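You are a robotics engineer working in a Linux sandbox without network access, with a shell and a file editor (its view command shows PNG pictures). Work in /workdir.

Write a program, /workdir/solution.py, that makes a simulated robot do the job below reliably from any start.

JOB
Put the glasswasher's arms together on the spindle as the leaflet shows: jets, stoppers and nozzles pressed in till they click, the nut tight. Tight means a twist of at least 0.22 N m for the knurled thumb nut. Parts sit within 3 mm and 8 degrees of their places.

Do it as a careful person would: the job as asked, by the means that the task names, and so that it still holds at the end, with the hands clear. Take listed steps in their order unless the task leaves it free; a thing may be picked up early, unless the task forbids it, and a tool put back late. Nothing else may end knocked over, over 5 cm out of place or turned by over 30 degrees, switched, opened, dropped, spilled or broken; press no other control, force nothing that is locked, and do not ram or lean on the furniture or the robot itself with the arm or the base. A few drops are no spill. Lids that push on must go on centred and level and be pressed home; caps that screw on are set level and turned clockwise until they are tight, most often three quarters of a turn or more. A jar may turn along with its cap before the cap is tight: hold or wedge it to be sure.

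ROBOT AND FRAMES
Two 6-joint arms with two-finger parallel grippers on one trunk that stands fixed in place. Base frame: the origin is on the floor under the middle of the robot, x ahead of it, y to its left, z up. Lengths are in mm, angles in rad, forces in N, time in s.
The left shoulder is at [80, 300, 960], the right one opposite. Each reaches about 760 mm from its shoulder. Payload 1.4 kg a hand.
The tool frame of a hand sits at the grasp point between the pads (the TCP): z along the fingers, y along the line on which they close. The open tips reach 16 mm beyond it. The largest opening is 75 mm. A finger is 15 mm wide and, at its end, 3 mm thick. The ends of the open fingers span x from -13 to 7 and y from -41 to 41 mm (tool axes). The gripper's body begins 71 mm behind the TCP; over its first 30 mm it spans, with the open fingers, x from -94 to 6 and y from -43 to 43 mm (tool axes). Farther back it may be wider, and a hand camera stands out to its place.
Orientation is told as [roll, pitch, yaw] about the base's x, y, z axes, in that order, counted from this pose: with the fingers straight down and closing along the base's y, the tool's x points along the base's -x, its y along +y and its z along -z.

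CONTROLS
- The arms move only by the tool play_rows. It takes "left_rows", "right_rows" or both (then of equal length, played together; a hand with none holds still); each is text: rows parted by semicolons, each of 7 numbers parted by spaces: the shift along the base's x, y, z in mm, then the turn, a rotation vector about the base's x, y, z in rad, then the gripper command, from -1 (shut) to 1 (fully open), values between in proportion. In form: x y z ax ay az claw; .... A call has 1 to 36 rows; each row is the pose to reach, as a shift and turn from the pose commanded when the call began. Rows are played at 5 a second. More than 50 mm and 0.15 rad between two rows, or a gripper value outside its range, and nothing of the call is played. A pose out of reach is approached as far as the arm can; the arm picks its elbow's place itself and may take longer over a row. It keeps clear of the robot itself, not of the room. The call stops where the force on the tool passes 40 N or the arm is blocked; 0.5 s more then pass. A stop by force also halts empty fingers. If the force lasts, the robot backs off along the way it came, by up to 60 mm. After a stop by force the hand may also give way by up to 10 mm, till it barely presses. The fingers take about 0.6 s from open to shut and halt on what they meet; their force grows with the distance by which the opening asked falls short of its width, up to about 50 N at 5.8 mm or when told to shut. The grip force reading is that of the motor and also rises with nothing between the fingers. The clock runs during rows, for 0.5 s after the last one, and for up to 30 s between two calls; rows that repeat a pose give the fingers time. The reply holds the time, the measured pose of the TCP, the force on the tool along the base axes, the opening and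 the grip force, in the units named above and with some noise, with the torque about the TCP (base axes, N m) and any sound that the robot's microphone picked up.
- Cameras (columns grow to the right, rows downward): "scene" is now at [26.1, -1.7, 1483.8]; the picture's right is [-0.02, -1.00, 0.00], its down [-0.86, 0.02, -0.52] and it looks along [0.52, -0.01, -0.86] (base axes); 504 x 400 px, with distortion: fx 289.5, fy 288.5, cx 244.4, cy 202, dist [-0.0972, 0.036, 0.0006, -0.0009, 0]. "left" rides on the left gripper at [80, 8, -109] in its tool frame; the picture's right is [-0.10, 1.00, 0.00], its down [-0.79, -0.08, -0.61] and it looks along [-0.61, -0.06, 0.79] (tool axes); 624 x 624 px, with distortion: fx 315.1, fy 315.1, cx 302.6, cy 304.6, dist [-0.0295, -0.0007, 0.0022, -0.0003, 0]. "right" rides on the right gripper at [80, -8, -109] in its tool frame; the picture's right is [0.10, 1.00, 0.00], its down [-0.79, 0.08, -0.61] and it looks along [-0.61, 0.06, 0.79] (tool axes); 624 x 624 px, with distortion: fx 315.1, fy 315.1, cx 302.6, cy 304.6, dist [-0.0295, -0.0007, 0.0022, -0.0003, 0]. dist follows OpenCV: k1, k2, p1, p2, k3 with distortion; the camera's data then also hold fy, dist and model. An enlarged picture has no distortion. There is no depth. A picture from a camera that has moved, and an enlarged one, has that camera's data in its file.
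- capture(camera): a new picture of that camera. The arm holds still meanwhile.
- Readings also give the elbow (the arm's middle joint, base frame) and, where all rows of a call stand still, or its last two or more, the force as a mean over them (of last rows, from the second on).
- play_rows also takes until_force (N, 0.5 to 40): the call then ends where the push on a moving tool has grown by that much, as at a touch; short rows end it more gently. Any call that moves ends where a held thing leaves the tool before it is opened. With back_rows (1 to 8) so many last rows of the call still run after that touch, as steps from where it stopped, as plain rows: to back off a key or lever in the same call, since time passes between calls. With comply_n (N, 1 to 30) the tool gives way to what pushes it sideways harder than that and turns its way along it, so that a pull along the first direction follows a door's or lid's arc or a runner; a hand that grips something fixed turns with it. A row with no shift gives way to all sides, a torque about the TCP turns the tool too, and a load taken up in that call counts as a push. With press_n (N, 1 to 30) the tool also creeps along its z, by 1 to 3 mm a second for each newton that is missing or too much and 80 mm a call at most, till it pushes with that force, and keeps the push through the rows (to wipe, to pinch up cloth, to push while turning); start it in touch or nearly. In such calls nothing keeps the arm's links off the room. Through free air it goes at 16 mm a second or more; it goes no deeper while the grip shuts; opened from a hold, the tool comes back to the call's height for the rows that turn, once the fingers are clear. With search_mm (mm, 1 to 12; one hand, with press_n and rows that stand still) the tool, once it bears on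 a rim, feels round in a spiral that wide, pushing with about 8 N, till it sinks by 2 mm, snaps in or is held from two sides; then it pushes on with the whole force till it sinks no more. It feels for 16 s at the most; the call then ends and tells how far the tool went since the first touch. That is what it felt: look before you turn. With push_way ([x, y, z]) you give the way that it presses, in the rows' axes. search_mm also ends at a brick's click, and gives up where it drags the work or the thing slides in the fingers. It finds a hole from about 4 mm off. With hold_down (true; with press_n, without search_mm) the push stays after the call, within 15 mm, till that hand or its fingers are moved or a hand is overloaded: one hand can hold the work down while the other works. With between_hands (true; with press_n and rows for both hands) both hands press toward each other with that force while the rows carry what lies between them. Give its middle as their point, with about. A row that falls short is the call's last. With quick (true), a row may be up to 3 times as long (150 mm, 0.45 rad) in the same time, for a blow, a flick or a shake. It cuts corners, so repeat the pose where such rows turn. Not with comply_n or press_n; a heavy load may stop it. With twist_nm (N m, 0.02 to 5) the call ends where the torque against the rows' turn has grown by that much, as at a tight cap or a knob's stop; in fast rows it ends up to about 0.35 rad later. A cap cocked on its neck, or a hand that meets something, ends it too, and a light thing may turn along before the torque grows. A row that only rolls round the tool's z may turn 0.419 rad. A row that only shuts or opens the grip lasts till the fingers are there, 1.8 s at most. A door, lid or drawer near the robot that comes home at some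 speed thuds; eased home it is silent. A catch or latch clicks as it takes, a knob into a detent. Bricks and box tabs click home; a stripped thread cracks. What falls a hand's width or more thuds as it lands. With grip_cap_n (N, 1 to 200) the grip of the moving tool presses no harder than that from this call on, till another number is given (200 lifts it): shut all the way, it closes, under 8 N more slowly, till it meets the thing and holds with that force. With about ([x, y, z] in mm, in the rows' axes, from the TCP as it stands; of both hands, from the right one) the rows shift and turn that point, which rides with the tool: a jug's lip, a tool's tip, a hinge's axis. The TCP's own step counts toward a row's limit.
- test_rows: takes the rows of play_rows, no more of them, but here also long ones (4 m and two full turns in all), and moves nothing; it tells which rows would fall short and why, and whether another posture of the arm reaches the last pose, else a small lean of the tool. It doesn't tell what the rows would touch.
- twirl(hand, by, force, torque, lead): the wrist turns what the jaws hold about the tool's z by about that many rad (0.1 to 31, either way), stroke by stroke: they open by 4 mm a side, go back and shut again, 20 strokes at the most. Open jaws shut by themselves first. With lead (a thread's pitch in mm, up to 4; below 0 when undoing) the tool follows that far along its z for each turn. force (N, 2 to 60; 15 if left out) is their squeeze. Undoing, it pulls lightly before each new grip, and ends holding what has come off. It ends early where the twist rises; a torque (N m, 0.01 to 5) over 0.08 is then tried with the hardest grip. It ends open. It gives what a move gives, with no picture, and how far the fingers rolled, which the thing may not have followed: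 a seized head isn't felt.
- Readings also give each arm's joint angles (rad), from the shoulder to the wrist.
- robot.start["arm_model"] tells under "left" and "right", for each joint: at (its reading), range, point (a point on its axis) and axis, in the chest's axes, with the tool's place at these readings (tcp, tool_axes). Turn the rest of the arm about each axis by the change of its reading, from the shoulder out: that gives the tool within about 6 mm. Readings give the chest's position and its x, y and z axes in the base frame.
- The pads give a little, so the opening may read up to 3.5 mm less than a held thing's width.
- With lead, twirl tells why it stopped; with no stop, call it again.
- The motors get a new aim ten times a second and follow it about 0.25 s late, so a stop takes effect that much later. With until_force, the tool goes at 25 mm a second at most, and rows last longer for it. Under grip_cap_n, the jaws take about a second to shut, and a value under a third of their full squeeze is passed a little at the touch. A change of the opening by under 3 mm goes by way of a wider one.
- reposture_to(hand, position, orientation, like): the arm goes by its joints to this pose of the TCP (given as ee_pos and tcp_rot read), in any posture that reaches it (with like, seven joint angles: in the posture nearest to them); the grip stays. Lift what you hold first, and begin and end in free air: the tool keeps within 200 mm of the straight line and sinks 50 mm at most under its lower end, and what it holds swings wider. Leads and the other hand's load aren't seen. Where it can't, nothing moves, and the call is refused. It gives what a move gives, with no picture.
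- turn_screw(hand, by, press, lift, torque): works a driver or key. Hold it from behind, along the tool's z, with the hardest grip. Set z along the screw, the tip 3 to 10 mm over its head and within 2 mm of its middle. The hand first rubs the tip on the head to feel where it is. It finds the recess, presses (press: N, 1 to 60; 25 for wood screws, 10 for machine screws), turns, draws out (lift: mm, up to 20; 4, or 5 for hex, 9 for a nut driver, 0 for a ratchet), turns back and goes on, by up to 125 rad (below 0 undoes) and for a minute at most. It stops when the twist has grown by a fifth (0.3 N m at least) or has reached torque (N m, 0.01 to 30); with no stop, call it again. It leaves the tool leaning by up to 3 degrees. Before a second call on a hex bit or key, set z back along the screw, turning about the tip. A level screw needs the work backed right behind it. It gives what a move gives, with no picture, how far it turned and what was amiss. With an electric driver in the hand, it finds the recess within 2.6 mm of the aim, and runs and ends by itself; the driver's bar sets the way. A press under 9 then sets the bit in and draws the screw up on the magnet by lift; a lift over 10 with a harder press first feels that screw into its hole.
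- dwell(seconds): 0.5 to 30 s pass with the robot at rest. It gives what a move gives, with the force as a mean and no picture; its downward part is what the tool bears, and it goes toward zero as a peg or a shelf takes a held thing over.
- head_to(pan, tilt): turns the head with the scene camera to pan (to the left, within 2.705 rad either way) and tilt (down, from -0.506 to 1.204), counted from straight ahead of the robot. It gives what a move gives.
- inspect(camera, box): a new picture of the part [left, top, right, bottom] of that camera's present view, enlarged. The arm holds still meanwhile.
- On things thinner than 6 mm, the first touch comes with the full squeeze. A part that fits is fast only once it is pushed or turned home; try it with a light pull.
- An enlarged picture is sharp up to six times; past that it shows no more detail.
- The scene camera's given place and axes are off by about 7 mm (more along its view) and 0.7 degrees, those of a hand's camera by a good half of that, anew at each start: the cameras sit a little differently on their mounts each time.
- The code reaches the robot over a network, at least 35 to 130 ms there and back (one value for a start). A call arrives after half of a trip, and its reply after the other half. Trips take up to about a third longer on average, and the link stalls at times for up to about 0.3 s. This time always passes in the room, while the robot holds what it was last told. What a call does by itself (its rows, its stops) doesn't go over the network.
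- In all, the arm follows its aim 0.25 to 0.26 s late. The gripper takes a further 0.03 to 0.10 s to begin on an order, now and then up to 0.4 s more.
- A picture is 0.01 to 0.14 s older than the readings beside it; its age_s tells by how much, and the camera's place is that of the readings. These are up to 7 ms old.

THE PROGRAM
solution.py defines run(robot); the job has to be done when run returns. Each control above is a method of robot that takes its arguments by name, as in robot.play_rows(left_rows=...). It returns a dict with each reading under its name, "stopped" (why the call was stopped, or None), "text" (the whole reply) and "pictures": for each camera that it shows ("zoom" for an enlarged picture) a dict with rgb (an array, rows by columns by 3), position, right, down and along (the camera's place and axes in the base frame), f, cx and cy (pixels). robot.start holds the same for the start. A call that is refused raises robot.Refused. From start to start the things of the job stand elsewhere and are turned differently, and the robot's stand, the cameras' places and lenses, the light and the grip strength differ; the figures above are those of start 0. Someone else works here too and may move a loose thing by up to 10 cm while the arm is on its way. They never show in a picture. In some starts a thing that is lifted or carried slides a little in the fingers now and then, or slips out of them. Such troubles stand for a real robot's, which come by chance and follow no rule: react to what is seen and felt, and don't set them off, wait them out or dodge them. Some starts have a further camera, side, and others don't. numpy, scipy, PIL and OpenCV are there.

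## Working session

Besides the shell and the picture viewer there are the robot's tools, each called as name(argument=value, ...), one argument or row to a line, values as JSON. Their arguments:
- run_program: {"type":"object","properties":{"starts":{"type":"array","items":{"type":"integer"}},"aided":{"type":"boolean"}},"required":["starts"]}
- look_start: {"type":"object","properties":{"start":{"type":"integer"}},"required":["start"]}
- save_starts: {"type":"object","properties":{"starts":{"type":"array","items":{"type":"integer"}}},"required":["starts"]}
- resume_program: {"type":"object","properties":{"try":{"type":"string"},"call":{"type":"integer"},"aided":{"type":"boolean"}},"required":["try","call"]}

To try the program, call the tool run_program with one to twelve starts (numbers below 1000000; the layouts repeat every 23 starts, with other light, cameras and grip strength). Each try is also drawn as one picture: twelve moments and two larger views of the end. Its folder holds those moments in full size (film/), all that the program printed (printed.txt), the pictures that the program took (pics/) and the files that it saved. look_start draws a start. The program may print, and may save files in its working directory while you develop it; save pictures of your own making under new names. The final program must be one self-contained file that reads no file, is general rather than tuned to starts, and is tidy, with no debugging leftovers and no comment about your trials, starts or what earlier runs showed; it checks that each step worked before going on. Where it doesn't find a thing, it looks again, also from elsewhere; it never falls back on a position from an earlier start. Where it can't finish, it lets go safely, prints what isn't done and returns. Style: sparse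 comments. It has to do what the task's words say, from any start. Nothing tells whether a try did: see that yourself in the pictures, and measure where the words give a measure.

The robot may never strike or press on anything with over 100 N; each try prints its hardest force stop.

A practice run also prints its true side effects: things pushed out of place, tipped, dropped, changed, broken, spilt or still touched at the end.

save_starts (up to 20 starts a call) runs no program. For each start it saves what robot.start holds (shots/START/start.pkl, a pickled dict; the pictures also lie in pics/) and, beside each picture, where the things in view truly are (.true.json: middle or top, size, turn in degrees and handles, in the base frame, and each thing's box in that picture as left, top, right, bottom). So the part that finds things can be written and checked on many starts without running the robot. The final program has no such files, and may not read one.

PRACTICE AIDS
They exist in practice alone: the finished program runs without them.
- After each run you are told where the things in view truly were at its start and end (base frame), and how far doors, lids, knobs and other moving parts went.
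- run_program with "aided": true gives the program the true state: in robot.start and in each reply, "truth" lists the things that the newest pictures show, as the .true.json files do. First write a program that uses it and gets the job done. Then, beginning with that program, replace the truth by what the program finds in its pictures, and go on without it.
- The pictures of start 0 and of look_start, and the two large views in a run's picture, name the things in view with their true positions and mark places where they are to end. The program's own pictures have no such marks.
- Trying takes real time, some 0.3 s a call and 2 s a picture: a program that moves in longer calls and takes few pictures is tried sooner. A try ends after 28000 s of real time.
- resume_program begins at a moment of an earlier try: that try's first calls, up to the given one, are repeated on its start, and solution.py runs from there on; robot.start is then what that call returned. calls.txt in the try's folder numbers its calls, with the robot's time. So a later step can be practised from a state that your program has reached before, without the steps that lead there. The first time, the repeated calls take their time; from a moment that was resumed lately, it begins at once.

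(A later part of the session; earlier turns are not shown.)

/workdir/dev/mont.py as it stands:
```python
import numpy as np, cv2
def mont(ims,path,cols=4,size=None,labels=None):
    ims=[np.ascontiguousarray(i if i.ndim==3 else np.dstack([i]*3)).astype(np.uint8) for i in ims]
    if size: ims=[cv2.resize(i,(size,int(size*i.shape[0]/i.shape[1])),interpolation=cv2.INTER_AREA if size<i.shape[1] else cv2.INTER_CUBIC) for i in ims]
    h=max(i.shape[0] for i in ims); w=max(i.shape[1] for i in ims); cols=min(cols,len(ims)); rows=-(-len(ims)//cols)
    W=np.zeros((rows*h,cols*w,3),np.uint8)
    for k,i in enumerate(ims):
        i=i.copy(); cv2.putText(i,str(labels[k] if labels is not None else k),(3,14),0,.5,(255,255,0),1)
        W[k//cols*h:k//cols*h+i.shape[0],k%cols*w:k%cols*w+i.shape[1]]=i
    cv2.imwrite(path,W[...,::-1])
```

```bash
cd /workdir; cat src/c_*.py src/e_*.py src/i_*.py; cat dev/harness.py dev/lib.py
```

```text
class Solid:
    """A convex piece of a thing, with the circles on it that show as edges."""

    def __init__(self, points, colour, rims=()):
        self.points, self.colour, self.rims, self.fine_rims = np.asarray(points, float), colour, list(rims), []
        self.planes = np.unique(ConvexHull(self.points).equations.round(5), axis=0)
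        self.low, self.high = self.points.min(0), self.points.max(0)
        self.centre = (self.low + self.high) / 2
        self.radius = norm(self.points - self.centre).max()
        self.round = False

    def crossing(self, eye, points):
        """Where each ray from the eye enters the solid (1 at the point itself); inf for a miss."""
        rays = points - eye
        entry = np.full(len(points), np.inf)
        reach = rays @ (self.centre - eye)
        near = (norm(self.centre - eye) ** 2 - self.radius ** 2) * (rays * rays).sum(1) < reach * reach
        if near.any():
            slope = rays[near] @ self.planes[:, :3].T
            t = -(self.planes[:, :3] @ eye + self.planes[:, 3]) / np.where(np.abs(slope) < 1e-9, 1e-9, slope)
            first, last = np.where(slope < 0, t, -np.inf).max(1), np.where(slope >= 0, t, np.inf).min(1)
            entry[near] = np.where((first < last) & (last > 0), first, np.inf)
        return entry

    def distance(self, points):
        """Each point's distance from the box or upright cylinder round the solid; negative inside."""
        off, half = points - self.centre, (self.high - self.low) / 2
        if self.round:
            off, half = np.c_[np.hypot(off[:, 0], off[:, 1]), off[:, 2]], half[1:]
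        beyond = np.abs(off) - half
        return norm(np.maximum(beyond, 0)) + np.minimum(beyond.max(1), 0)

    def skin(self, spacing):
        """Points all over the surface."""
        points = []
        for a, b, c in self.points[ConvexHull(self.points).simplices]:
            count = int(max(norm(a - b), norm(b - c), norm(c - a)) / spacing * 1.5) + 1
            u, v = np.array([(i, j) for i in range(count + 1) for j in range(count + 1 - i)]).T / count
            points.append(a + u[:, None] * (b - a) + v[:, None] * (c - a))
        points = np.vstack(points)
        points = points[np.argsort(-norm(points - self.centre))]
        return points[np.unique(np.floor(points / spacing), axis=0, return_index=True)[1]]


def circle(radius, z, x=0., y=0., count=40):
    angles = np.arange(count) * 2 * np.pi / count
    return np.c_[x + radius * np.cos(angles), y + radius * np.sin(angles), np.full(count, z)]


def lathe(profile, colour, x=0., y=0., rims=()):
    """A solid of revolution from (radius, height) pairs; rims are such pairs too."""
    solid = Solid(np.vstack([circle(r, z, x, y) for r, z in profile]), colour, [(r, z, x, y) for r, z in rims])
    solid.round = True
    return solid


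def disc(radius, low, high, colour, x=0., bore=None, chamfer=1.4, bevel=.6):
    profile = [(radius - bevel, low), (radius, low + bevel), (radius, high - bevel), (radius - bevel, high)]
    solid = lathe(profile, colour, x, rims=[(bore, high - chamfer)] if bore else [])
    if bore:
        solid.fine_rims = [(bore + chamfer, high, x, 0), (radius - bevel / 2, high - bevel / 2, x, 0)]
    return solid


def box(xs, ys, zs, colour):
    return Solid([(x, y, z) for x in xs for y in ys for z in zs], colour)


def bar(corners, low, high, bevel, colour):
    """A prism with rounded edges; corners outline a quarter of it."""
    levels = [(end + way * bevel * rise, bevel * cut) for end, way in ((low, 1), (high, -1))
              for rise, cut in ((0, 1), (.29, .29), (1, 0))]
    return Solid([((x - cut) * i, (y - cut) * j, z) for x, y in corners for i in (-1, 1) for j in (-1, 1)
                  for z, cut in levels], colour)


def smooth_step(values, low, high):
    return np.clip((values - low) / (high - low), 0, 1)


def likeness(rgb, colour, white):
    """How much each pixel looks like the named colour, from 0 to 1."""
    r, g, b = np.moveaxis((rgb + np.float32(6)) / white, -1, 0)
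    top, low = np.maximum(np.maximum(r, g), b), np.minimum(np.minimum(r, g), b)
    if colour == "blue":
        return smooth_step(b / r, 1.25, 1.7)
    if colour == "red":
        return smooth_step(r / np.maximum(g, b), 1.75, 2.3) * smooth_step(g / b, 1.7, 1.35)
    if colour == "yellow":
        return smooth_step(g / b, 1.45, 1.95) * smooth_step(r / g, 1.95, 1.6)
    if colour == "green":
        return smooth_step(g / np.maximum(r, b), 1.08, 1.3)
    if colour == "black":
        return smooth_step(r / b, 1.26, 1.1) * smooth_step(top / low, 1.5, 1.3) * smooth_step(top, 1.75, 1.3)
    if colour == "white":
        return smooth_step(top / low, 1.3, 1.15) * smooth_step(low, 1.5, 2.1)
    return smooth_step(r / g, 1.19, 1.1) * smooth_step(top / low, 1.55, 1.35) * smooth_step(low, .8, 1.15)


def resample(picture, corners, spacing):
    """Samples along a closed polygon, evenly spaced in the picture: points in space and their directions.

    The corners are given in the camera's axes, and so are the results.
    """
    pixels = corners[:, :2] / corners[:, 2:] * picture.f
    lengths = norm(np.roll(pixels, -1, 0) - pixels) + 1e-6
    ends = np.cumsum(lengths)
    count = int(np.clip(ends[-1] / spacing, 12, 1500))
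    along = (np.arange(count) + .5) * ends[-1] / count
    index = np.searchsorted(ends, along)
    first, last = corners[index], np.roll(corners, -1, 0)[index]
    left = (ends[index] - along) / lengths[index]
    share = (1 - left) * first[:, 2] / ((1 - left) * first[:, 2] + left * last[:, 2])
    return first + (last - first) * share[:, None], unit(last - first)


def in_front(points, depth=25.):
    """Corners of the part of a convex solid that lies beyond a depth."""
    ahead, behind = points[points[:, 2] >= depth], points[points[:, 2] < depth, None]
    cuts = behind + (ahead - behind) * (depth - behind[..., 2:]) / (ahead[:, 2:] - behind[..., 2:])
    return np.vstack([ahead, cuts.reshape(-1, 3)])


def outline(picture, solids, pose, hidden_by=(), spacing=5.):
    """The edges that a thing shows: points and directions in its own frame, and their colours."""
    camera = inverse(pose) @ picture.pose
    eye, back, found = camera[:3, 3], inverse(camera), []
    for solid in solids:
        local = in_front(apply(back, solid.points))
        if len(local) < 4 or solid.colour is None:
            continue
        hull = cv2.convexHull((local[:, :2] / local[:, 2:] * picture.f).astype(np.float32), returnPoints=False).ravel()
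        curves = [(local[hull], solid.colour)]
        for r, z, x, y in solid.rims + solid.fine_rims * (picture.f > 600):
            ring = apply(back, circle(r, z, x, y))
            if eye[2] - z > max(5, .08 * norm(ring[0])) and ring[:, 2].min() > 25:
                curves.append((ring, ""))
        for number, (corners, colour) in enumerate(curves):
            points, ways = resample(picture, corners, spacing)
            points, ways = apply(camera, points), ways @ camera[:3, :3].T
            pixels = picture.project(apply(pose, points))
            keep = picture.shows(pixels, 6)
            if picture.blocked is not None:
                keep &= sample(picture.blocked, pixels[None])[0] == 0
            if number == 1 and picture.f > 600:  # the near side of a bore lies behind its lip
                rays = unit(eye - points)
                keep &= (rays * unit((points - solid.centre) * [1, 1, 0])).sum(1) < rays[:, 2]
            found.append((points[keep], ways[keep], np.full(keep.sum(), colour, object), np.full(keep.sum(), solid)))
    if not found:
        return np.zeros((0, 3)), np.zeros((0, 3)), np.zeros(0, object)
    points, ways, colours, owners = map(np.concatenate, zip(*found))
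    keep = in_sight(picture, apply(pose, points), hidden_by)
    for solid in solids:
        keep &= (owners == solid) | (solid.crossing(eye, points) > np.where(colours == solid.colour, 1e9, 1.002))
    return points[keep], ways[keep], colours[keep]


def in_sight(picture, points, hidden_by):
    keep = np.ones(len(points), bool)
    for solids, pose in hidden_by:
        back = inverse(pose)
        eye, local = apply(back, picture.eye), apply(back, points)
        for solid in solids:
            keep &= solid.crossing(eye, local) > 1
    return keep


def find_edges(picture, points, ways, colours, reach):
    """Looks across each edge for the likeliest step: its pixel, the normal and its strength."""
    pixels = picture.project(points)
    along = unit(picture.project(points + .2 * ways) - pixels)
    normals = np.c_[along[:, 1], -along[:, 0]]
    step = max(.5, reach / 20)
    offsets = np.arange(-reach - 8 * step, reach + 8.1 * step, step)
    lines = pixels[:, None] + offsets[:, None] * normals[:, None]
    profile = np.mean([sample(picture.rgb, lines + k * along[:, None]) for k in (-1.5, 0, 1.5)], 0, np.float32)
    slope = ndimage.gaussian_filter1d(profile, max(.8 / step, 1.), axis=1, order=1)
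    strength = norm(slope) / step
    weight = np.sqrt(strength / (profile.mean(-1) + 30))
    for colour in set(colours) - {""}:
        rows = colours == colour
        inside = ndimage.uniform_filter1d(likeness(profile[rows], colour, picture.white), 3, axis=1)
        weight[rows] *= .15 + np.maximum(np.roll(inside, 4, 1) - np.roll(inside, -4, 1), 0)
    if picture.blocked is not None:
        weight *= sample(picture.blocked, lines) == 0
    peak = (strength >= np.roll(strength, 1, 1)) & (strength > np.roll(strength, -1, 1)) & (np.abs(offsets) <= reach)
    score = weight * peak * np.exp(-.5 * (offsets / reach) ** 2)
    best = np.clip(score.argmax(1), 1, len(offsets) - 2)
    rows = np.arange(len(best))
    a, b, c = (strength[rows, best + k] for k in (-1, 0, 1))
    shift = offsets[best] + step * np.clip(.5 * (a - c) / np.minimum(a - 2 * b + c, -1e-6), -.5, .5)
    return pixels + shift[:, None] * normals, normals, smooth_step(score[rows, best], .03, .16)


def fit_pose(views, solids, pose, spread, reaches, pivot=(0, 0, 0), prior=None):
    """Fits a thing's pose to its edges in several pictures.

    views holds (picture, what hides it) pairs, spread the prior's deviations (shift of the pivot, then
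    turn), and reaches the search widths in mm. Returns the pose, the share of its edges that are seen
    where they belong, and the covariance.
    """
    prior = pose if prior is None else prior
    spread = np.asarray(spread, float)
    stiffness = np.linalg.inv(spread) if spread.ndim == 2 else np.diag(spread ** -2.)
    hinge = frame(position=pivot)
    share, hessian = 0., stiffness
    for reach in reaches:
        edges = []
        for picture, hidden_by in views:
            scale = picture.f / max(picture.local(apply(pose, pivot))[2], 60)
            points, ways, colours = outline(picture, solids, pose, hidden_by)
            if len(points) > 5:
                width = max(reach * scale, 2.)
                found = find_edges(picture, apply(pose, points), ways @ pose[:3, :3].T, colours, width)
                edges.append((picture, points, width, max(1., .3 * scale), *found))
        if not edges:
            return pose, 0., np.linalg.inv(stiffness)
        for softness in (.6, .35, .25, .2):
            centre = apply(pose, pivot)
            hessian, gradient = stiffness.copy(), stiffness @ gap(pose @ hinge, prior @ hinge)
            good = total = 0
            for picture, points, width, near, pixels, normals, strength in edges:
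                world = apply(pose, points)
                local = picture.local(world)
                miss = ((picture.project(world) - pixels) * normals).sum(1)
                slope = np.c_[normals, -(normals * local[:, :2]).sum(1) / local[:, 2]] * (picture.f / local[:, 2:])
                slope = slope @ picture.pose[:3, :3].T
                jacobian = np.c_[slope, np.cross(world - centre, slope)]
                weight = strength / (1 + (miss / max(softness * width, .6 * near)) ** 2) ** 2
                weight /= (.5 * near) ** 2 * (4 + len(points) / 25)
                hessian += jacobian.T * weight @ jacobian
                gradient += jacobian.T @ (weight * miss)
                good, total = good + strength @ np.exp(-.8 * (miss / near) ** 2), total + len(points)
            step = -np.linalg.solve(hessian, gradient)
            pose = moved(pose @ hinge, step[:3], step[3:]) @ inverse(hinge)
            share = good / total
    return pose, share, np.linalg.inv(hessian)


def close_fit(view, solids, pose, spread, pivot, depth=1.5):
    """Fits a pose in a close-up: from the expected one and, unless that fits well, from others round it.

    The apparent size tells the distance only to within depth, so the expected pose has its say in that.
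    """
    spread = np.diag(spread) if np.ndim(spread) == 1 else spread
    views, hinge, ray = [view], frame(position=pivot), unit(apply(pose, pivot) - view[0].eye)
    covariance = spread @ spread.T
    weights = np.linalg.solve(covariance[:3, :3], ray)
    covariance[:3, :3] += 2 * depth ** 2 * np.outer(ray, ray)
    lever = max(norm(solid.points - pivot).max() for solid in solids)
    best = fit_pose(views, solids, pose, covariance, (1.2, .8, .6), pivot)[:2]
    offsets = sorted(spread.T, key=lambda offset: -norm(offset[:3]) - lever * norm(offset[3:]))[:4]
    for offset in [np.zeros(6)] + [sign * offset for offset in offsets for sign in (-2, 2)]:
        start = moved(pose @ hinge, offset[:3], offset[3:]) @ inverse(hinge)
        found = fit_pose(views, solids, start, covariance, (2.5, 1.4, .8, .6), pivot, pose)[:2]
        agreed = abs(found[1] - best[1]) < .02 and norm(gap(found[0] @ hinge, best[0] @ hinge)[:3]) < .4
        if found[1] > best[1] + .04:
            best = found
        if best[1] > (.6 if agreed else .82):
            break
    shift = apply(best[0], pivot) - apply(pose, pivot)
    return moved(best[0], -ray * (shift @ weights) / (ray @ weights + depth ** -2)), best[1]


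class Overhead:
    """What several pictures agree on, seen from above."""

    CELL = 2.5

    def __init__(self, pictures, low=(230, -800), high=(880, 720)):
        self.pictures = pictures
        self.xs, self.ys = (np.arange(a, b, self.CELL) for a, b in zip(low, high))
        self.grid = np.stack(np.broadcast_arrays(self.xs[:, None], self.ys, TABLE), -1)

    def colours(self, heights, names, hiding=()):
        """For each colour, how much the places at these heights show of it."""
        points = self.grid.copy()
        points[..., 2] = heights
        total, weights = np.zeros((len(names),) + points.shape[:2]), np.full(points.shape[:2], 1e-4)
        for picture in self.pictures:
            pixels = picture.project(points)
            rays = picture.eye - points
            seen = picture.shows(pixels) & (picture.local(points)[..., 2] > 40)
            seen &= sample(covered(picture, hiding, 3), pixels) == 0
            weight = rays[seen][:, 2] / norm(rays[seen]) ** 2
            rgb = sample(picture.rgb, pixels)[seen]
            weights[seen] += weight
< truncated lines 290-302 >
...     distance = cv2.distanceTransform(1 - inside, cv2.DIST_L2, 3) * self.CELL
        band = (distance > 4) & (distance < 15)
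        if kind is LEAFLET:
            band[half + 12:] = False
        return (inside / inside.sum() - band / band.sum()).astype(np.float32)

    def places(self, kind, layer, count):
        """The likeliest places of a kind of thing, best first, as level poses."""
        span = {STAND: 90, RACK: 90, LEAFLET: 24}.get(kind, 0 if kind.round else 90)
        yaws = np.arange(-span, span + 1, 3) * DEG
        best, best_yaw = np.full(layer.shape, -1., np.float32), np.zeros(layer.shape)
        for yaw in yaws:
            score = cv2.filter2D(layer, -1, self.stencil(kind, yaw), borderType=cv2.BORDER_CONSTANT)
            best_yaw[score > best] = yaw
            best = np.maximum(best, score)
        if kind.round:
            best[np.hypot(self.grid[..., 0] - 60, np.abs(self.grid[..., 1]) - 300) > 745] = -1
        peaks = np.argwhere((best == ndimage.maximum_filter(best, 7 if kind.round else 15)) & (best > .12))
        peaks = sorted(map(tuple, peaks), key=lambda cell: -best[cell])[:count]
        return [(level(self.grid[cell], best_yaw[cell]), best[cell]) for cell in peaks]


def slack(kind, pose, shift, height=.7):
    """How far a thing may lie from this pose of rest: shift, then turn."""
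    if not kind.round:
        return vec(shift, shift, height, height / 200, height / 200, .05)
    if abs(pose[2, 2]) < .7:
        return vec(shift, shift, height, .06, .06, .3)
    tilt = .1 if pose[2, 3] > TABLE + 9 and pose[2, 2] > 0 else .01
    return vec(shift, shift, height + 10 * tilt, tilt, tilt, .001)


def rests(kind, place, scene):
    """The poses in which a round part may rest near a place, the usual ones first."""
    under = scene.ground(place[None])[0]
    grounds = sorted(set(scene.ground(place + circle(9, 0))) | {under}, key=lambda ground: abs(ground - under))
    feet = [np.r_[place[:2], ground] for ground in grounds]
    poses = [level(foot - kind.stem * UP) for foot in feet if kind.stem and foot[2] > TABLE + 10]
    poses += [level(foot) for foot in feet]
    if kind.stem or kind is NUT:
        poses.append(flipped(kind, level(feet[0])))
    if kind is not BUSH:
        poses += [resting(kind, feet[0], yaw, np.pi / 2) for yaw in np.arange(0, 180 if kind is SLEEVE else 360, 36) * DEG]
    return poses


def tumbles(kind, place, scene):
    """The poses in which an arm may lie along a level pose: any side up, on the table or propped on other things."""
    foot, yaw = np.r_[apply(place, kind.centre)[:2], TABLE], yaw_of(place)
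    poses = [resting(kind, foot, yaw, roll=roll * DEG) for roll in (0, 180, 90, -90)]

    def propped(pitch):
        pose = resting(kind, foot, yaw, pitch)
        points = apply(pose, np.linspace((-kind.half[0], 0, 8), (kind.half[0], 0, 8), 60))
        lift = next((lift for lift in range(0, 110, 4) if scene.clearance(points + lift * UP, table=False) > 6), 110)
        return pose[2, 3] + lift, pitch, lift

    _, pitch, lift = min(map(propped, np.arange(-30, 31, 3) * DEG))
    if pitch or lift:
        poses += [resting(kind, foot + lift * UP, yaw, pitch, roll * DEG) for roll in (0, 180, 90, -90)]
    return poses


def filling(views, kind, pose):
    """Share of the thing's silhouettes that has its colour."""
    points = apply(pose, kind.centre + .7 * (kind.skin[kind.skin[:, 2] > kind.waist[0]] - kind.centre))
    if kind is NUT:
        points = apply(pose, circle(12, kind.height))
    shares = []
    for picture, hiding in views:
        pixels = picture.project(points)
        keep = picture.shows(pixels) & in_sight(picture, points, hiding)
        if keep.any():
            shares.append(likeness(sample(picture.rgb, pixels[keep][None]), kind.colour, picture.white).mean())
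    return np.mean(shares) if shares else 0.


def identify_long(kind, place, scene, pictures, height):
    views = scene.views(pictures, apply(place, kind.centre), kind.radius * .7, 8)
    best = fit_pose(views, kind.solids, place, slack(kind, place, 8, height), (9, 6, 4, 2, 1.5))[:2]
    if kind in PARTS and best[1] < .56 and height < 3:
        spread = vec(8, 8, 8, 0, 0, 0) * np.eye(6)
        spread[3:, 3:] = level((0, 0, 0), yaw_of(place))[:3, :3] * vec(.25, .06, .06)
        for start in tumbles(kind, place, scene):
            pose, share, _ = fit_pose(views, kind.solids, start, spread @ spread.T, (12, 8, 5, 3, 2, 1.5), kind.centre)
            note("  tumble", Thing(kind, start), "->", Thing(kind, pose), share)  #dev
            if share > best[1] + .02:
                best = pose, share
    return best


def identify(kind, place, scene, pictures, height=.7):
    """The pose of rest near a place that best fits the pictures, and how well it does."""
    if not kind.round:
        return identify_long(kind, place, scene, pictures, height)
    middle = apply(place, kind.centre)
    views = scene.views(pictures, np.r_[middle[:2], scene.ground(middle[None])[0] + kind.height / 2], kind.radius + 3)
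    best, best_share = place, 0.
    for start in rests(kind, middle, scene):
        if best_share > .8 and abs(start[2, 2]) < .7 <= abs(best[2, 2]):
            break
        spread = slack(kind, start, 4, height)
        pose, share, _ = fit_pose(views, kind.solids, start, spread, (5, 3, 1.5), kind.centre)
        share -= .01 * ((apply(pose, kind.centre) - apply(start, kind.centre))[2] / spread[2]) ** 2
        share -= .04 * (start[2, 2] < .7)
        if share > best_share and filling(views, kind, pose) > .4:
            best, best_share = pose, share
        elif best_share == 0 and abs(start[2, 2]) < .7 and filling(views, kind, pose) < .2:
            break
    return best, best_share


def find_things(scene, overhead, kinds, height=.7):
    """Adds to the scene what it lacks of these kinds, as far as the pictures show it."""
    def add(kind, layer):
        missing = kind.count - len(scene.of(kind))
        found = []
        for place, score in overhead.places(kind, layer, missing + 2 + 2 * kind.round):
            if kind is LEAFLET:
                place = place @ LEAFLET_LEAN
            elif any(thing.distance(place[None, :3, 3] + {RACK: 24, STAND: 14}.get(thing.kind, 10) * UP)[0] < 2
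                     for thing in scene.things if kind.round or thing.kind is not STAND):
                continue
            pose, share = identify(kind, place, scene, overhead.pictures, height)
            found.append((share + score / 2, share, Thing(kind, pose)))
            if sum(share > .5 for _, share, _ in found) >= missing:
                break
        for _, share, thing in sorted(found, key=lambda entry: -entry[0]):
            apart = all(norm(thing.middle - other.middle) > 12 for other in scene.things)
            if share > (.42 if kind.colour in ("grey", "white", "black") else .25) and apart and len(scene.of(kind)) < kind.count:
                thing.share = share  #dev
                scene.things.append(thing)

    def hiding(supports):
        return [(thing.kind.solids if supports or thing.kind not in (STAND, RACK) else thing.kind.solids[2:], thing.pose)
                for thing in scene.things]

    lacking = [kind for kind in kinds if len(scene.of(kind)) < kind.count]
    for kind in lacking:
        if not kind.round:
            for top in {STAND: [5], RACK: [20], LEAFLET: [5]}.get(kind, [16, 40, 70] if height < 3 else [16]):
                if not scene.of(kind):
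                    add(kind, overhead.colours(TABLE + top, [kind.colour], hiding(top < 30))[kind.colour])
    for kind in lacking:
        if kind.round:
            heights = scene.ground(overhead.grid) + (17 if kind is NUT else 11)
            add(kind, overhead.colours(heights, [kind.colour], hiding(kind in (NUT, BUSH)))[kind.colour])


def levelling(scene):
    """The change of frame that sets the things' feet on a level table."""
    feet = np.array([thing.pose[:3, 3] for thing in scene.things
                     if thing.upright and thing.kind not in (LEAFLET, PLATFORM)])
    ground = np.array([TABLE if not thing.kind.round else scene.ground(thing.pose[None, :3, 3])[0]
                       for thing in scene.things if thing.upright and thing.kind not in (LEAFLET, PLATFORM)])
    centre = feet.mean(0)
    basis, off = np.c_[np.ones(len(feet)), (feet - centre)[:, :2]], feet[:, 2] - ground
    plane = vec(np.median(off), 0, 0)
    for tolerance in (4, 2, 1, 1):
        weights = 4 * (ground < TABLE + 10) / (1 + ((basis @ plane - off) / tolerance) ** 2) ** 2
        plane = np.linalg.solve(basis.T * weights @ basis + np.diag([1e-3, 4e4, 4e4]), basis.T @ (weights * off))
    rotation = tip_onto(unit(vec(-plane[1], -plane[2], 1)), UP)
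    return frame(rotation, centre - rotation @ centre - plane[0] * UP)
# dev harness: logging, call counting, checkpoints
import hashlib,io,traceback
LAGS=[]; LOG=[None]; SPY=[None]; COUNT=[0]
def fmt(x):
    if isinstance(x,Thing): return f"{x.kind.name}@{x.pose[:3,3].round(1)} yaw{yaw_of(x.pose)/DEG:.1f} tilt{tilt_of(x.pose)/DEG:.1f}"
    if isinstance(x,np.ndarray) and x.shape==(4,4):
        return f"T{x[:3,3].round(1)} h{np.arctan2(-x[0,1],x[1,1])/DEG:.0f} l{np.arctan2(-x[2,0],-x[2,2])/DEG:.0f}"
    if isinstance(x,(float,np.floating)): return f"{x:.2f}"
    return str(x)
def note(*a):
    line=f"[{SPY[0].n if SPY[0] else 0} c{time.process_time():.0f}] "+" ".join(map(fmt,a))
    if LOG[0]: print(line,file=LOG[0],flush=True)
    else: print(line)
class Spy:
    def __init__(s,robot,n=0): s.r=robot; s.n=n; s.start=robot.start; s.Refused=robot.Refused; s.last=None
    def __getattr__(s,name):
        f=getattr(s.r,name)
        def g(**k):
            try: out=f(**k)
            except s.Refused as e:
                note('REFUSED',name,e); raise
            s.n+=1
            if 'truth' in out: s.truth=out['truth']
            if name not in('capture','inspect'):
                odd={k:v for k,v in out.items() if not k.startswith(('left_','right_','chest','head')) and k not in('t','text','pictures','truth') and v and 'joints allow' not in k and k!='stops so far'}
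                if odd: note('  reply',name,odd)
                s.last=out
            return out
        return g
def _names(): return {id(v):k for k,v in globals().items() if isinstance(v,(type,Kind)) and (isinstance(v,Kind) or v.__module__ in('builtins',globals().get('__name__')) and k[0].isupper())}
class _P(pickle.Pickler):
    def persistent_id(s,o):
        if isinstance(o,Spy): return ('robot',)
        if id(o) in s.names: return ('name',s.names[id(o)])
        if isinstance(o,np.ndarray) and o.dtype==np.uint8 and o.size>1e5:
            f=os.path.abspath('arr/'+hashlib.md5(o.tobytes()).hexdigest()+'.png'); os.makedirs('arr',exist_ok=True)
            if not os.path.exists(f): cv2.imwrite(f,o,[cv2.IMWRITE_PNG_COMPRESSION,1])
            return ('arr',f)
class _U(pickle.Unpickler):
    def persistent_load(s,p):
        return SPY[0] if p[0]=='robot' else globals()[p[1]] if p[0]=='name' else cv2.imread(p[1])
def keep(tag,obj):
    if not LOG[0]: return
    os.makedirs('keep',exist_ok=True); p=_P(open(f'keep/{SPY[0].n:04d}_{tag}.pkl','wb')); p.names=_names(); p.dump(obj)
def fetch(path): return _U(open(sorted(glob.glob(path))[-1],'rb')).load()
def show(tag,picture,*things,text=''):
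    if not LOG[0]: return
    im=gam(picture.rgb,.7).copy(); os.makedirs('dbg',exist_ok=True)
    with open('dbg/meta.pkl','ab') as f: pickle.dump((SPY[0].n,tag,{k:v for k,v in picture.__dict__.items() if k not in('rgb','blocked')},[(next((k.name for k in FIXTURES+PARTS if k.solids is s),None),p) for s,p in things]),f)
    for k,(solids,pose) in enumerate(things): draw(im,picture,solids,pose,[(gripper(picture.opening)[:-2],picture.tool)],[(0,255,0),(255,0,255),(0,255,255)][k%3],spacing=7)
    im=flip(im); cv2.putText(im,f'{SPY[0].n} {tag} {text}',(4,18),0,.6,(255,255,0),2)
    os.makedirs('dbg',exist_ok=True); COUNT[0]+=1; cv2.imwrite(f'dbg/{SPY[0].n:04d}_{COUNT[0]%100:02d}_{tag}.jpg',im[...,::-1])
def begin(robot,checkpoint=None):
    LOG[0]=open('log.txt','w'); n=int(os.path.basename(sorted(glob.glob(checkpoint))[-1])[:4]) if checkpoint else 0
    SPY[0]=Spy(robot,n)
    return fetch(checkpoint) if checkpoint else SPY[0]
def upgrade(w):
    for h in w.hands:
        d=h.__dict__
        if 'q' in d: d['motors']=d.pop('q'); d['play']=d.pop('way'); d['heard']=''
        d.setdefault('bend',0.); d.setdefault('weight',0.); d.setdefault('spot',np.zeros(3))
    return w
import glob,pickle,sys,os,time
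sys.path.insert(0,'/workdir/dev')
for _f in sorted(glob.glob('/workdir/src/*.py')): exec(compile(open(_f).read(),_f,'exec'))
from mont import mont
np.set_printoptions(precision=2,suppress=True,linewidth=200)
def load_old(path):
    L=pickle.load(open(path+'/log.pkl','rb')); am=L[0]['read']['arm_model']
    chains={h:Chain(am[h],vec(0,0,960)) for h in SIDES}; P=[]; qp={h:np.array(am[h]['at'])[JOINTS] for h in SIDES}; pl={h:np.zeros(6) for h in SIDES}
    for l in L:
        h=l['hand']; q=np.array(l['read'][h+'_joint angles'])[JOINTS]
        pl[h]=np.clip(pl[h]+(q-qp[h])/.004,-1,1); qp[h]=q
        p=Picture(l['pic'],h,q,pl[h],l['read'][h+'_opening']); p.tag=l['tag']; chains[h].place(p); P.append(p)
    truth=list({(t['name'],tuple(t['centre'])):t for l in L for t in l['read'].get('truth',[])}.values())
    return chains,P,truth
def revive(ds):
    out=[]
    for d in ds:
        p=Picture.__new__(Picture); p.__dict__.update(d); out.append(p)
    return out
def loadP(path): return revive(pickle.load(open(path,'rb')))
def flip(im): return np.ascontiguousarray(im[::-1,::-1])
def draw(im,p,solids,pose,hidden=(),col=(0,255,0),k=1,spacing=3):
    pts,_,_=outline(p,solids,pose,hidden,spacing)
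    for u in p.project(apply(pose,pts)): cv2.circle(im,tuple(((u+.5)*k*16-8).round().astype(int)),10,col,-1,cv2.LINE_AA,4)
    return im
def gam(im,g=.6): return (255*(im/255.)**g).astype(np.uint8)
def load_run(path):
    S=pickle.load(open(path+'/S.pkl','rb')); am=S['start']['arm_model']
    chains={h:Chain(am[h],np.array(S['start']['chest position'])) for h in SIDES}
    P=loadP(path+'/P.pkl')
    truth=list({(t['name'],tuple(np.round(t['centre']))):t for t in S['truth']}.values())
    return chains,P,truth
exec(compile(open('/workdir/dev/harness.py').read(),'/workdir/dev/harness.py','exec'))
def from_json(job,path,opening):
    import json
    d=json.load(open(path+'.json')); d['rgb']=cv2.imread(path+'.png')[...,::-1].copy()
    return d
def metas(run):
    import json
    J=[(f[:-5],json.load(open(f))) for f in sorted(glob.glob(run+'/pics/*zoom.json'))]; out=[]; f=open(run+'/dbg/meta.pkl','rb')
    while True:
        try: n,tag,d,th=pickle.load(f)
        except EOFError: return out
        p=revive([d])[0]; p.path=min(J,key=lambda j:norm(p.read[:3,3]-j[1]['position'])+abs(p.f-j[1]['f'])+99*norm(p.read[:3,2]-j[1]['along']))[0]+'.png'; out.append((n,tag,p,th))
def load(p): p.rgb=cv2.imread(p.path)[...,::-1].copy(); return p
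```

run_program(
  starts=[1,2,3,5,6,7],
)

```text
start 1: the program ran to its end; ended at 1559 s after 720 calls; force stops 0; side effects: none; picture: runs/035_start1/film.png
truly, at the start (base frame, mm): plastic wash arm middle [528.0, 250.0, 753.0], turned -20.0 degrees; spacer sleeve middle [439.0, 446.0, 755.0], turned -108.0 degrees; steel rinse arm middle [499.0, 371.0, 751.0], turned -1.0 degrees; bearing bush middle [554.0, 532.0, 746.0], turned 179.0 degrees; bearing bush middle [553.0, 441.0, 746.0], turned -78.0 degrees; knurled thumb nut middle [390.0, 49.0, 749.0], turned 100.0 degrees; yellow wash jet middle [587.0, -124.0, 751.0], turned 111.0 degrees; blue wash jet middle [544.0, 0.0, 756.0], turned -17.0 degrees; blue wash jet middle [470.0, -385.0, 751.0], turned 32.0 degrees; blue wash jet middle [394.0, -104.0, 751.0], turned 54.0 degrees; blue wash jet middle [602.0, -378.0, 751.0], turned 165.0 degrees; yellow wash jet middle [644.0, -412.0, 751.0], turned -87.0 degrees; end stopper middle [422.0, -298.0, 749.0], turned 22.0 degrees; end stopper middle [630.0, -173.0, 749.0], turned 125.0 degrees; red rinse nozzle middle [509.0, 90.0, 751.0], turned 160.0 degrees; red rinse nozzle middle [622.0, -57.0, 751.0], turned 51.0 degrees
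truly, at the end (base frame, mm): plastic wash arm middle [545.0, 49.0, 785.0], turned -90.0 degrees; spacer sleeve middle [546.0, 50.0, 809.0], turned -140.0 degrees; steel rinse arm middle [546.0, 50.0, 836.0], turned 0.0 degrees; bearing bush middle [554.0, 532.0, 746.0], turned 163.0 degrees; bearing bush middle [545.0, 50.0, 766.0], turned -122.0 degrees; knurled thumb nut middle [390.0, 49.0, 749.0], turned 100.0 degrees; yellow wash jet middle [544.0, -67.0, 803.0], turned 140.0 degrees; blue wash jet middle [544.0, 99.0, 803.0], turned -23.0 degrees; blue wash jet middle [545.0, 132.0, 801.0], turned -148.0 degrees; blue wash jet middle [544.0, -1.0, 801.0], turned 51.0 degrees; blue wash jet middle [544.0, -34.0, 801.0], turned -165.0 degrees; yellow wash jet middle [545.0, 165.0, 801.0], turned -57.0 degrees; end stopper middle [544.0, -100.0, 800.0], turned 34.0 degrees; end stopper middle [545.0, 198.0, 800.0], turned 172.0 degrees; red rinse nozzle middle [509.0, 90.0, 751.0], turned 160.0 degrees; red rinse nozzle middle [622.0, -57.0, 751.0], turned 51.0 degrees

start 2: the program ran to its end; ended at 994 s after 350 calls; force stops 0; side effects: none; picture: runs/035_start2/film.png
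truly, at the start (base frame, mm): plastic wash arm middle [521.0, 443.0, 753.0], turned 0.0 degrees; spacer sleeve middle [682.0, 84.0, 755.0], turned -121.0 degrees; steel rinse arm middle [507.0, 206.0, 751.0], turned -44.0 degrees; bearing bush middle [433.0, 368.0, 746.0], turned -80.0 degrees; bearing bush middle [347.0, 111.0, 746.0], turned 153.0 degrees; knurled thumb nut middle [396.0, 35.0, 749.0], turned 88.0 degrees; yellow wash jet middle [415.0, -395.0, 751.0], turned 150.0 degrees; blue wash jet middle [374.0, -303.0, 751.0], turned 167.0 degrees; blue wash jet middle [474.0, -45.0, 756.0], turned 147.0 degrees; blue wash jet middle [535.0, -221.0, 751.0], turned -59.0 degrees; blue wash jet middle [320.0, -184.0, 751.0], turned -109.0 degrees; yellow wash jet middle [596.0, 27.0, 751.0], turned 53.0 degrees; end stopper middle [638.0, -507.0, 749.0], turned -39.0 degrees; end stopper middle [615.0, -209.0, 749.0], turned -54.0 degrees; red rinse nozzle middle [493.0, 35.0, 751.0], turned 151.0 degrees; red rinse nozzle middle [345.0, -86.0, 751.0], turned 66.0 degrees
truly, at the end (base frame, mm): plastic wash arm middle [544.0, -50.0, 785.0], turned -90.0 degrees; spacer sleeve middle [682.0, 84.0, 755.0], turned -121.0 degrees; steel rinse arm middle [507.0, 206.0, 751.0], turned -44.0 degrees; bearing bush middle [433.0, 368.0, 746.0], turned -80.0 degrees; bearing bush middle [544.0, -50.0, 766.0], turned 121.0 degrees; knurled thumb nut middle [396.0, 35.0, 749.0], turned 88.0 degrees; yellow wash jet middle [544.0, -166.0, 801.0], turned 180.0 degrees; blue wash jet middle [544.0, -100.0, 801.0], turned -178.0 degrees; blue wash jet middle [474.0, -45.0, 756.0], turned 147.0 degrees; blue wash jet middle [544.0, -133.0, 801.0], turned -103.0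 degrees; blue wash jet middle [544.0, 0.0, 801.0], turned -77.0 degrees; yellow wash jet middle [544.0, 66.0, 801.0], turned 51.0 degrees; end stopper middle [638.0, -507.0, 749.0], turned -39.0 degrees; end stopper middle [615.0, -209.0, 749.0], turned -54.0 degrees; red rinse nozzle middle [493.0, 35.0, 751.0], turned 151.0 degrees; red rinse nozzle middle [345.0, -86.0, 751.0], turned 66.0 degrees

start 3: the program ran to its end; ended at 792 s after 302 calls; force stops 0; side effects: arm wash is still touched; picture: runs/035_start3/film.png
truly, at the start (base frame, mm): plastic wash arm middle [555.0, 251.0, 753.0], turned 1.0 degrees; spacer sleeve middle [414.0, 367.0, 755.0], turned -168.0 degrees; steel rinse arm middle [587.0, 337.0, 751.0], turned 6.0 degrees; bearing bush middle [494.0, 176.0, 746.0], turned 94.0 degrees; bearing bush middle [608.0, 417.0, 746.0], turned -32.0 degrees; knurled thumb nut middle [427.0, 133.0, 749.0], turned 167.0 degrees; yellow wash jet middle [375.0, -77.0, 751.0], turned 88.0 degrees; blue wash jet middle [587.0, -84.0, 756.0], turned 103.0 degrees; blue wash jet middle [405.0, -11.0, 751.0], turned -65.0 degrees; blue wash jet middle [669.0, -376.0, 751.0], turned 100.0 degrees; blue wash jet middle [578.0, -450.0, 751.0], turned 176.0 degrees; yellow wash jet middle [421.0, -307.0, 751.0], turned -162.0 degrees; end stopper middle [464.0, -234.0, 749.0], turned -154.0 degrees; end stopper middle [509.0, -475.0, 749.0], turned -137.0 degrees; red rinse nozzle middle [439.0, -437.0, 751.0], turned -74.0 degrees; red rinse nozzle middle [486.0, -42.0, 751.0], turned 30.0 degrees
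truly, at the end (base frame, mm): plastic wash arm middle [595.0, -1.0, 796.0], turned -83.0 degrees; spacer sleeve middle [414.0, 367.0, 755.0], turned -168.0 degrees; steel rinse arm middle [587.0, 337.0, 751.0], turned 6.0 degrees; bearing bush middle [494.0, 176.0, 746.0], turned 94.0 degrees; bearing bush middle [595.0, 0.0, 766.0], turned -78.0 degrees; knurled thumb nut middle [427.0, 133.0, 749.0], turned 167.0 degrees; yellow wash jet middle [375.0, -77.0, 751.0], turned 88.0 degrees; blue wash jet middle [440.0, -124.0, 751.0], turned 103.0 degrees; blue wash jet middle [405.0, -11.0, 751.0], turned -65.0 degrees; blue wash jet middle [669.0, -376.0, 751.0], turned 100.0 degrees; blue wash jet middle [578.0, -450.0, 751.0], turned 176.0 degrees; yellow wash jet middle [421.0, -307.0, 751.0], turned -162.0 degrees; end stopper middle [464.0, -234.0, 749.0], turned -154.0 degrees; end stopper middle [509.0, -475.0, 749.0], turned -137.0 degrees; red rinse nozzle middle [439.0, -437.0, 751.0], turned -74.0 degrees; red rinse nozzle middle [486.0, -42.0, 751.0], turned 30.0 degrees

start 5: the program ran to its end; ended at 1226 s after 624 calls; force stops 0; side effects: none; picture: runs/035_start5/film.png
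truly, at the start (base frame, mm): plastic wash arm middle [589.0, 39.0, 753.0], turned -166.0 degrees; spacer sleeve middle [642.0, 196.0, 755.0], turned 6.0 degrees; steel rinse arm middle [441.0, 142.0, 751.0], turned 179.0 degrees; bearing bush middle [377.0, 229.0, 746.0], turned -87.0 degrees; bearing bush middle [412.0, 289.0, 746.0], turned 91.0 degrees; knurled thumb nut middle [644.0, -308.0, 749.0], turned 69.0 degrees; yellow wash jet middle [600.0, -525.0, 751.0], turned -90.0 degrees; blue wash jet middle [369.0, -144.0, 751.0], turned -50.0 degrees; blue wash jet middle [479.0, -241.0, 753.0], turned 135.0 degrees; blue wash jet middle [541.0, -672.0, 751.0], turned -51.0 degrees; blue wash jet middle [603.0, -576.0, 751.0], turned -6.0 degrees; yellow wash jet middle [282.0, -316.0, 751.0], turned 115.0 degrees; end stopper middle [553.0, -282.0, 749.0], turned 163.0 degrees; end stopper middle [431.0, -279.0, 749.0], turned -60.0 degrees; red rinse nozzle middle [599.0, -441.0, 751.0], turned -180.0 degrees; red rinse nozzle middle [420.0, -675.0, 751.0], turned -124.0 degrees
truly, at the end (base frame, mm): plastic wash arm middle [495.0, -200.0, 785.0], turned -90.0 degrees; spacer sleeve middle [495.0, -200.0, 809.0], turned -48.0 degrees; steel rinse arm middle [441.0, 142.0, 751.0], turned 179.0 degrees; bearing bush middle [412.0, 289.0, 746.0], turned 91.0 degrees; knurled thumb nut middle [644.0, -308.0, 749.0], turned 69.0 degrees; yellow wash jet middle [495.0, -84.0, 801.0], turned -30.0 degrees; blue wash jet middle [495.0, -250.0, 801.0], turned -79.0 degrees; blue wash jet middle [495.0, -117.0, 801.0], turned 106.0 degrees; blue wash jet middle [495.0, -150.0, 801.0], turned 7.0 degrees; blue wash jet middle [495.0, -283.0, 801.0],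 turned 21.0 degrees; yellow wash jet middle [495.0, -316.0, 801.0], turned 114.0 degrees; end stopper middle [495.0, -349.0, 800.0], turned 166.0 degrees; end stopper middle [495.0, -51.0, 800.0], turned -44.0 degrees; red rinse nozzle middle [599.0, -441.0, 751.0], turned -180.0 degrees; red rinse nozzle middle [420.0, -675.0, 751.0], turned -124.0 degrees; red rinse nozzle middle [461.0, -378.0, 751.0], turned 11.0 degrees

start 6: the program ran to its end; ended at 1213 s after 543 calls; force stops 0; side effects: none; picture: runs/035_start6/film.png
truly, at the start (base frame, mm): plastic wash arm middle [599.0, 205.0, 753.0], turned 6.0 degrees; spacer sleeve middle [591.0, 341.0, 755.0], turned 5.0 degrees; steel rinse arm middle [627.0, 284.0, 751.0], turned 3.0 degrees; bearing bush middle [455.0, 323.0, 746.0], turned -4.0 degrees; bearing bush middle [368.0, 421.0, 746.0], turned -156.0 degrees; knurled thumb nut middle [419.0, 76.0, 749.0], turned -110.0 degrees; yellow wash jet middle [501.0, -508.0, 751.0], turned -62.0 degrees; blue wash jet middle [442.0, -505.0, 751.0], turned -45.0 degrees; blue wash jet middle [469.0, -67.0, 756.0], turned -179.0 degrees; blue wash jet middle [375.0, -377.0, 751.0], turned -31.0 degrees; blue wash jet middle [416.0, -426.0, 751.0], turned 127.0 degrees; yellow wash jet middle [484.0, -122.0, 751.0], turned -64.0 degrees; end stopper middle [335.0, -170.0, 749.0], turned -16.0 degrees; end stopper middle [454.0, -184.0, 749.0], turned -159.0 degrees; red rinse nozzle middle [368.0, -442.0, 751.0], turned -40.0 degrees; red rinse nozzle middle [529.0, -91.0, 756.0], turned 88.0 degrees
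truly, at the end (base frame, mm): plastic wash arm middle [545.0, -51.0, 785.0], turned -90.0 degrees; spacer sleeve middle [545.0, -51.0, 809.0], turned -24.0 degrees; steel rinse arm middle [629.0, 275.0, 751.0], turned 8.0 degrees; bearing bush middle [545.0, -50.0, 766.0], turned -30.0 degrees; bearing bush middle [368.0, 421.0, 746.0], turned -156.0 degrees; knurled thumb nut middle [419.0, 76.0, 749.0], turned -110.0 degrees; yellow wash jet middle [545.0, -167.0, 801.0], turned -18.0 degrees; blue wash jet middle [545.0, -101.0, 801.0], turned 0.0 degrees; blue wash jet middle [545.0, -134.0, 801.0], turned -89.0 degrees; blue wash jet middle [545.0, 32.0, 801.0], turned 31.0 degrees; blue wash jet middle [545.0, -1.0, 801.0], turned 156.0 degrees; yellow wash jet middle [544.0, 65.0, 801.0], turned -64.0 degrees; end stopper middle [544.0, 98.0, 800.0], turned 14.0 degrees; end stopper middle [545.0, -200.0, 800.0], turned -158.0 degrees; red rinse nozzle middle [368.0, -442.0, 751.0], turned -40.0 degrees; red rinse nozzle middle [343.0, -283.0, 751.0], turned 179.0 degrees

start 7: the program ran to its end; ended at 1380 s after 661 calls; force stops 0; side effects: arm wash is still touched; arm jet2 is still touched; picture: runs/035_start7/film.png
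truly, at the start (base frame, mm): plastic wash arm middle [525.0, 235.0, 753.0], turned 0.0 degrees; spacer sleeve middle [411.0, 160.0, 755.0], turned 46.0 degrees; steel rinse arm middle [482.0, 312.0, 751.0], turned 175.0 degrees; bearing bush middle [373.0, 92.0, 746.0], turned -35.0 degrees; bearing bush middle [741.0, 385.0, 746.0], turned 8.0 degrees; knurled thumb nut middle [443.0, -75.0, 749.0], turned -59.0 degrees; yellow wash jet middle [526.0, -464.0, 751.0], turned 50.0 degrees; blue wash jet middle [345.0, -140.0, 751.0], turned 117.0 degrees; blue wash jet middle [595.0, -167.0, 751.0], turned 99.0 degrees; blue wash jet middle [650.0, -345.0, 751.0], turned 73.0 degrees; blue wash jet middle [421.0, -19.0, 751.0], turned 156.0 degrees; yellow wash jet middle [603.0, -303.0, 751.0], turned 135.0 degrees; end stopper middle [423.0, -448.0, 749.0], turned -121.0 degrees; end stopper middle [549.0, -162.0, 749.0], turned 12.0 degrees; red rinse nozzle middle [458.0, -122.0, 751.0], turned 91.0 degrees; red rinse nozzle middle [376.0, -216.0, 751.0], turned -158.0 degrees
truly, at the end (base frame, mm): plastic wash arm middle [546.0, 0.0, 785.0], turned -90.0 degrees; spacer sleeve middle [411.0, 160.0, 755.0], turned 46.0 degrees; steel rinse arm middle [482.0, 312.0, 751.0], turned 175.0 degrees; bearing bush middle [545.0, 0.0, 766.0], turned -50.0 degrees; bearing bush middle [741.0, 385.0, 746.0], turned 8.0 degrees; knurled thumb nut middle [443.0, -75.0, 749.0], turned -59.0 degrees; yellow wash jet middle [546.0, -116.0, 801.0], turned 81.0 degrees; blue wash jet middle [546.0, -50.0, 801.0], turned 118.0 degrees; blue wash jet middle [545.0, 85.0, 809.0], turned 15.0 degrees; blue wash jet middle [546.0, 50.0, 801.0], turned 134.0 degrees;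 blue wash jet middle [546.0, -83.0, 801.0], turned 159.0 degrees; yellow wash jet middle [546.0, 116.0, 801.0], turned 165.0 degrees; end stopper middle [423.0, -448.0, 749.0], turned -121.0 degrees; end stopper middle [342.0, 19.0, 749.0], turned 117.0 degrees; red rinse nozzle middle [376.0, -216.0, 751.0], turned -158.0 degrees; red rinse nozzle middle [343.0, -285.0, 751.0], turned 49.0 degrees
```

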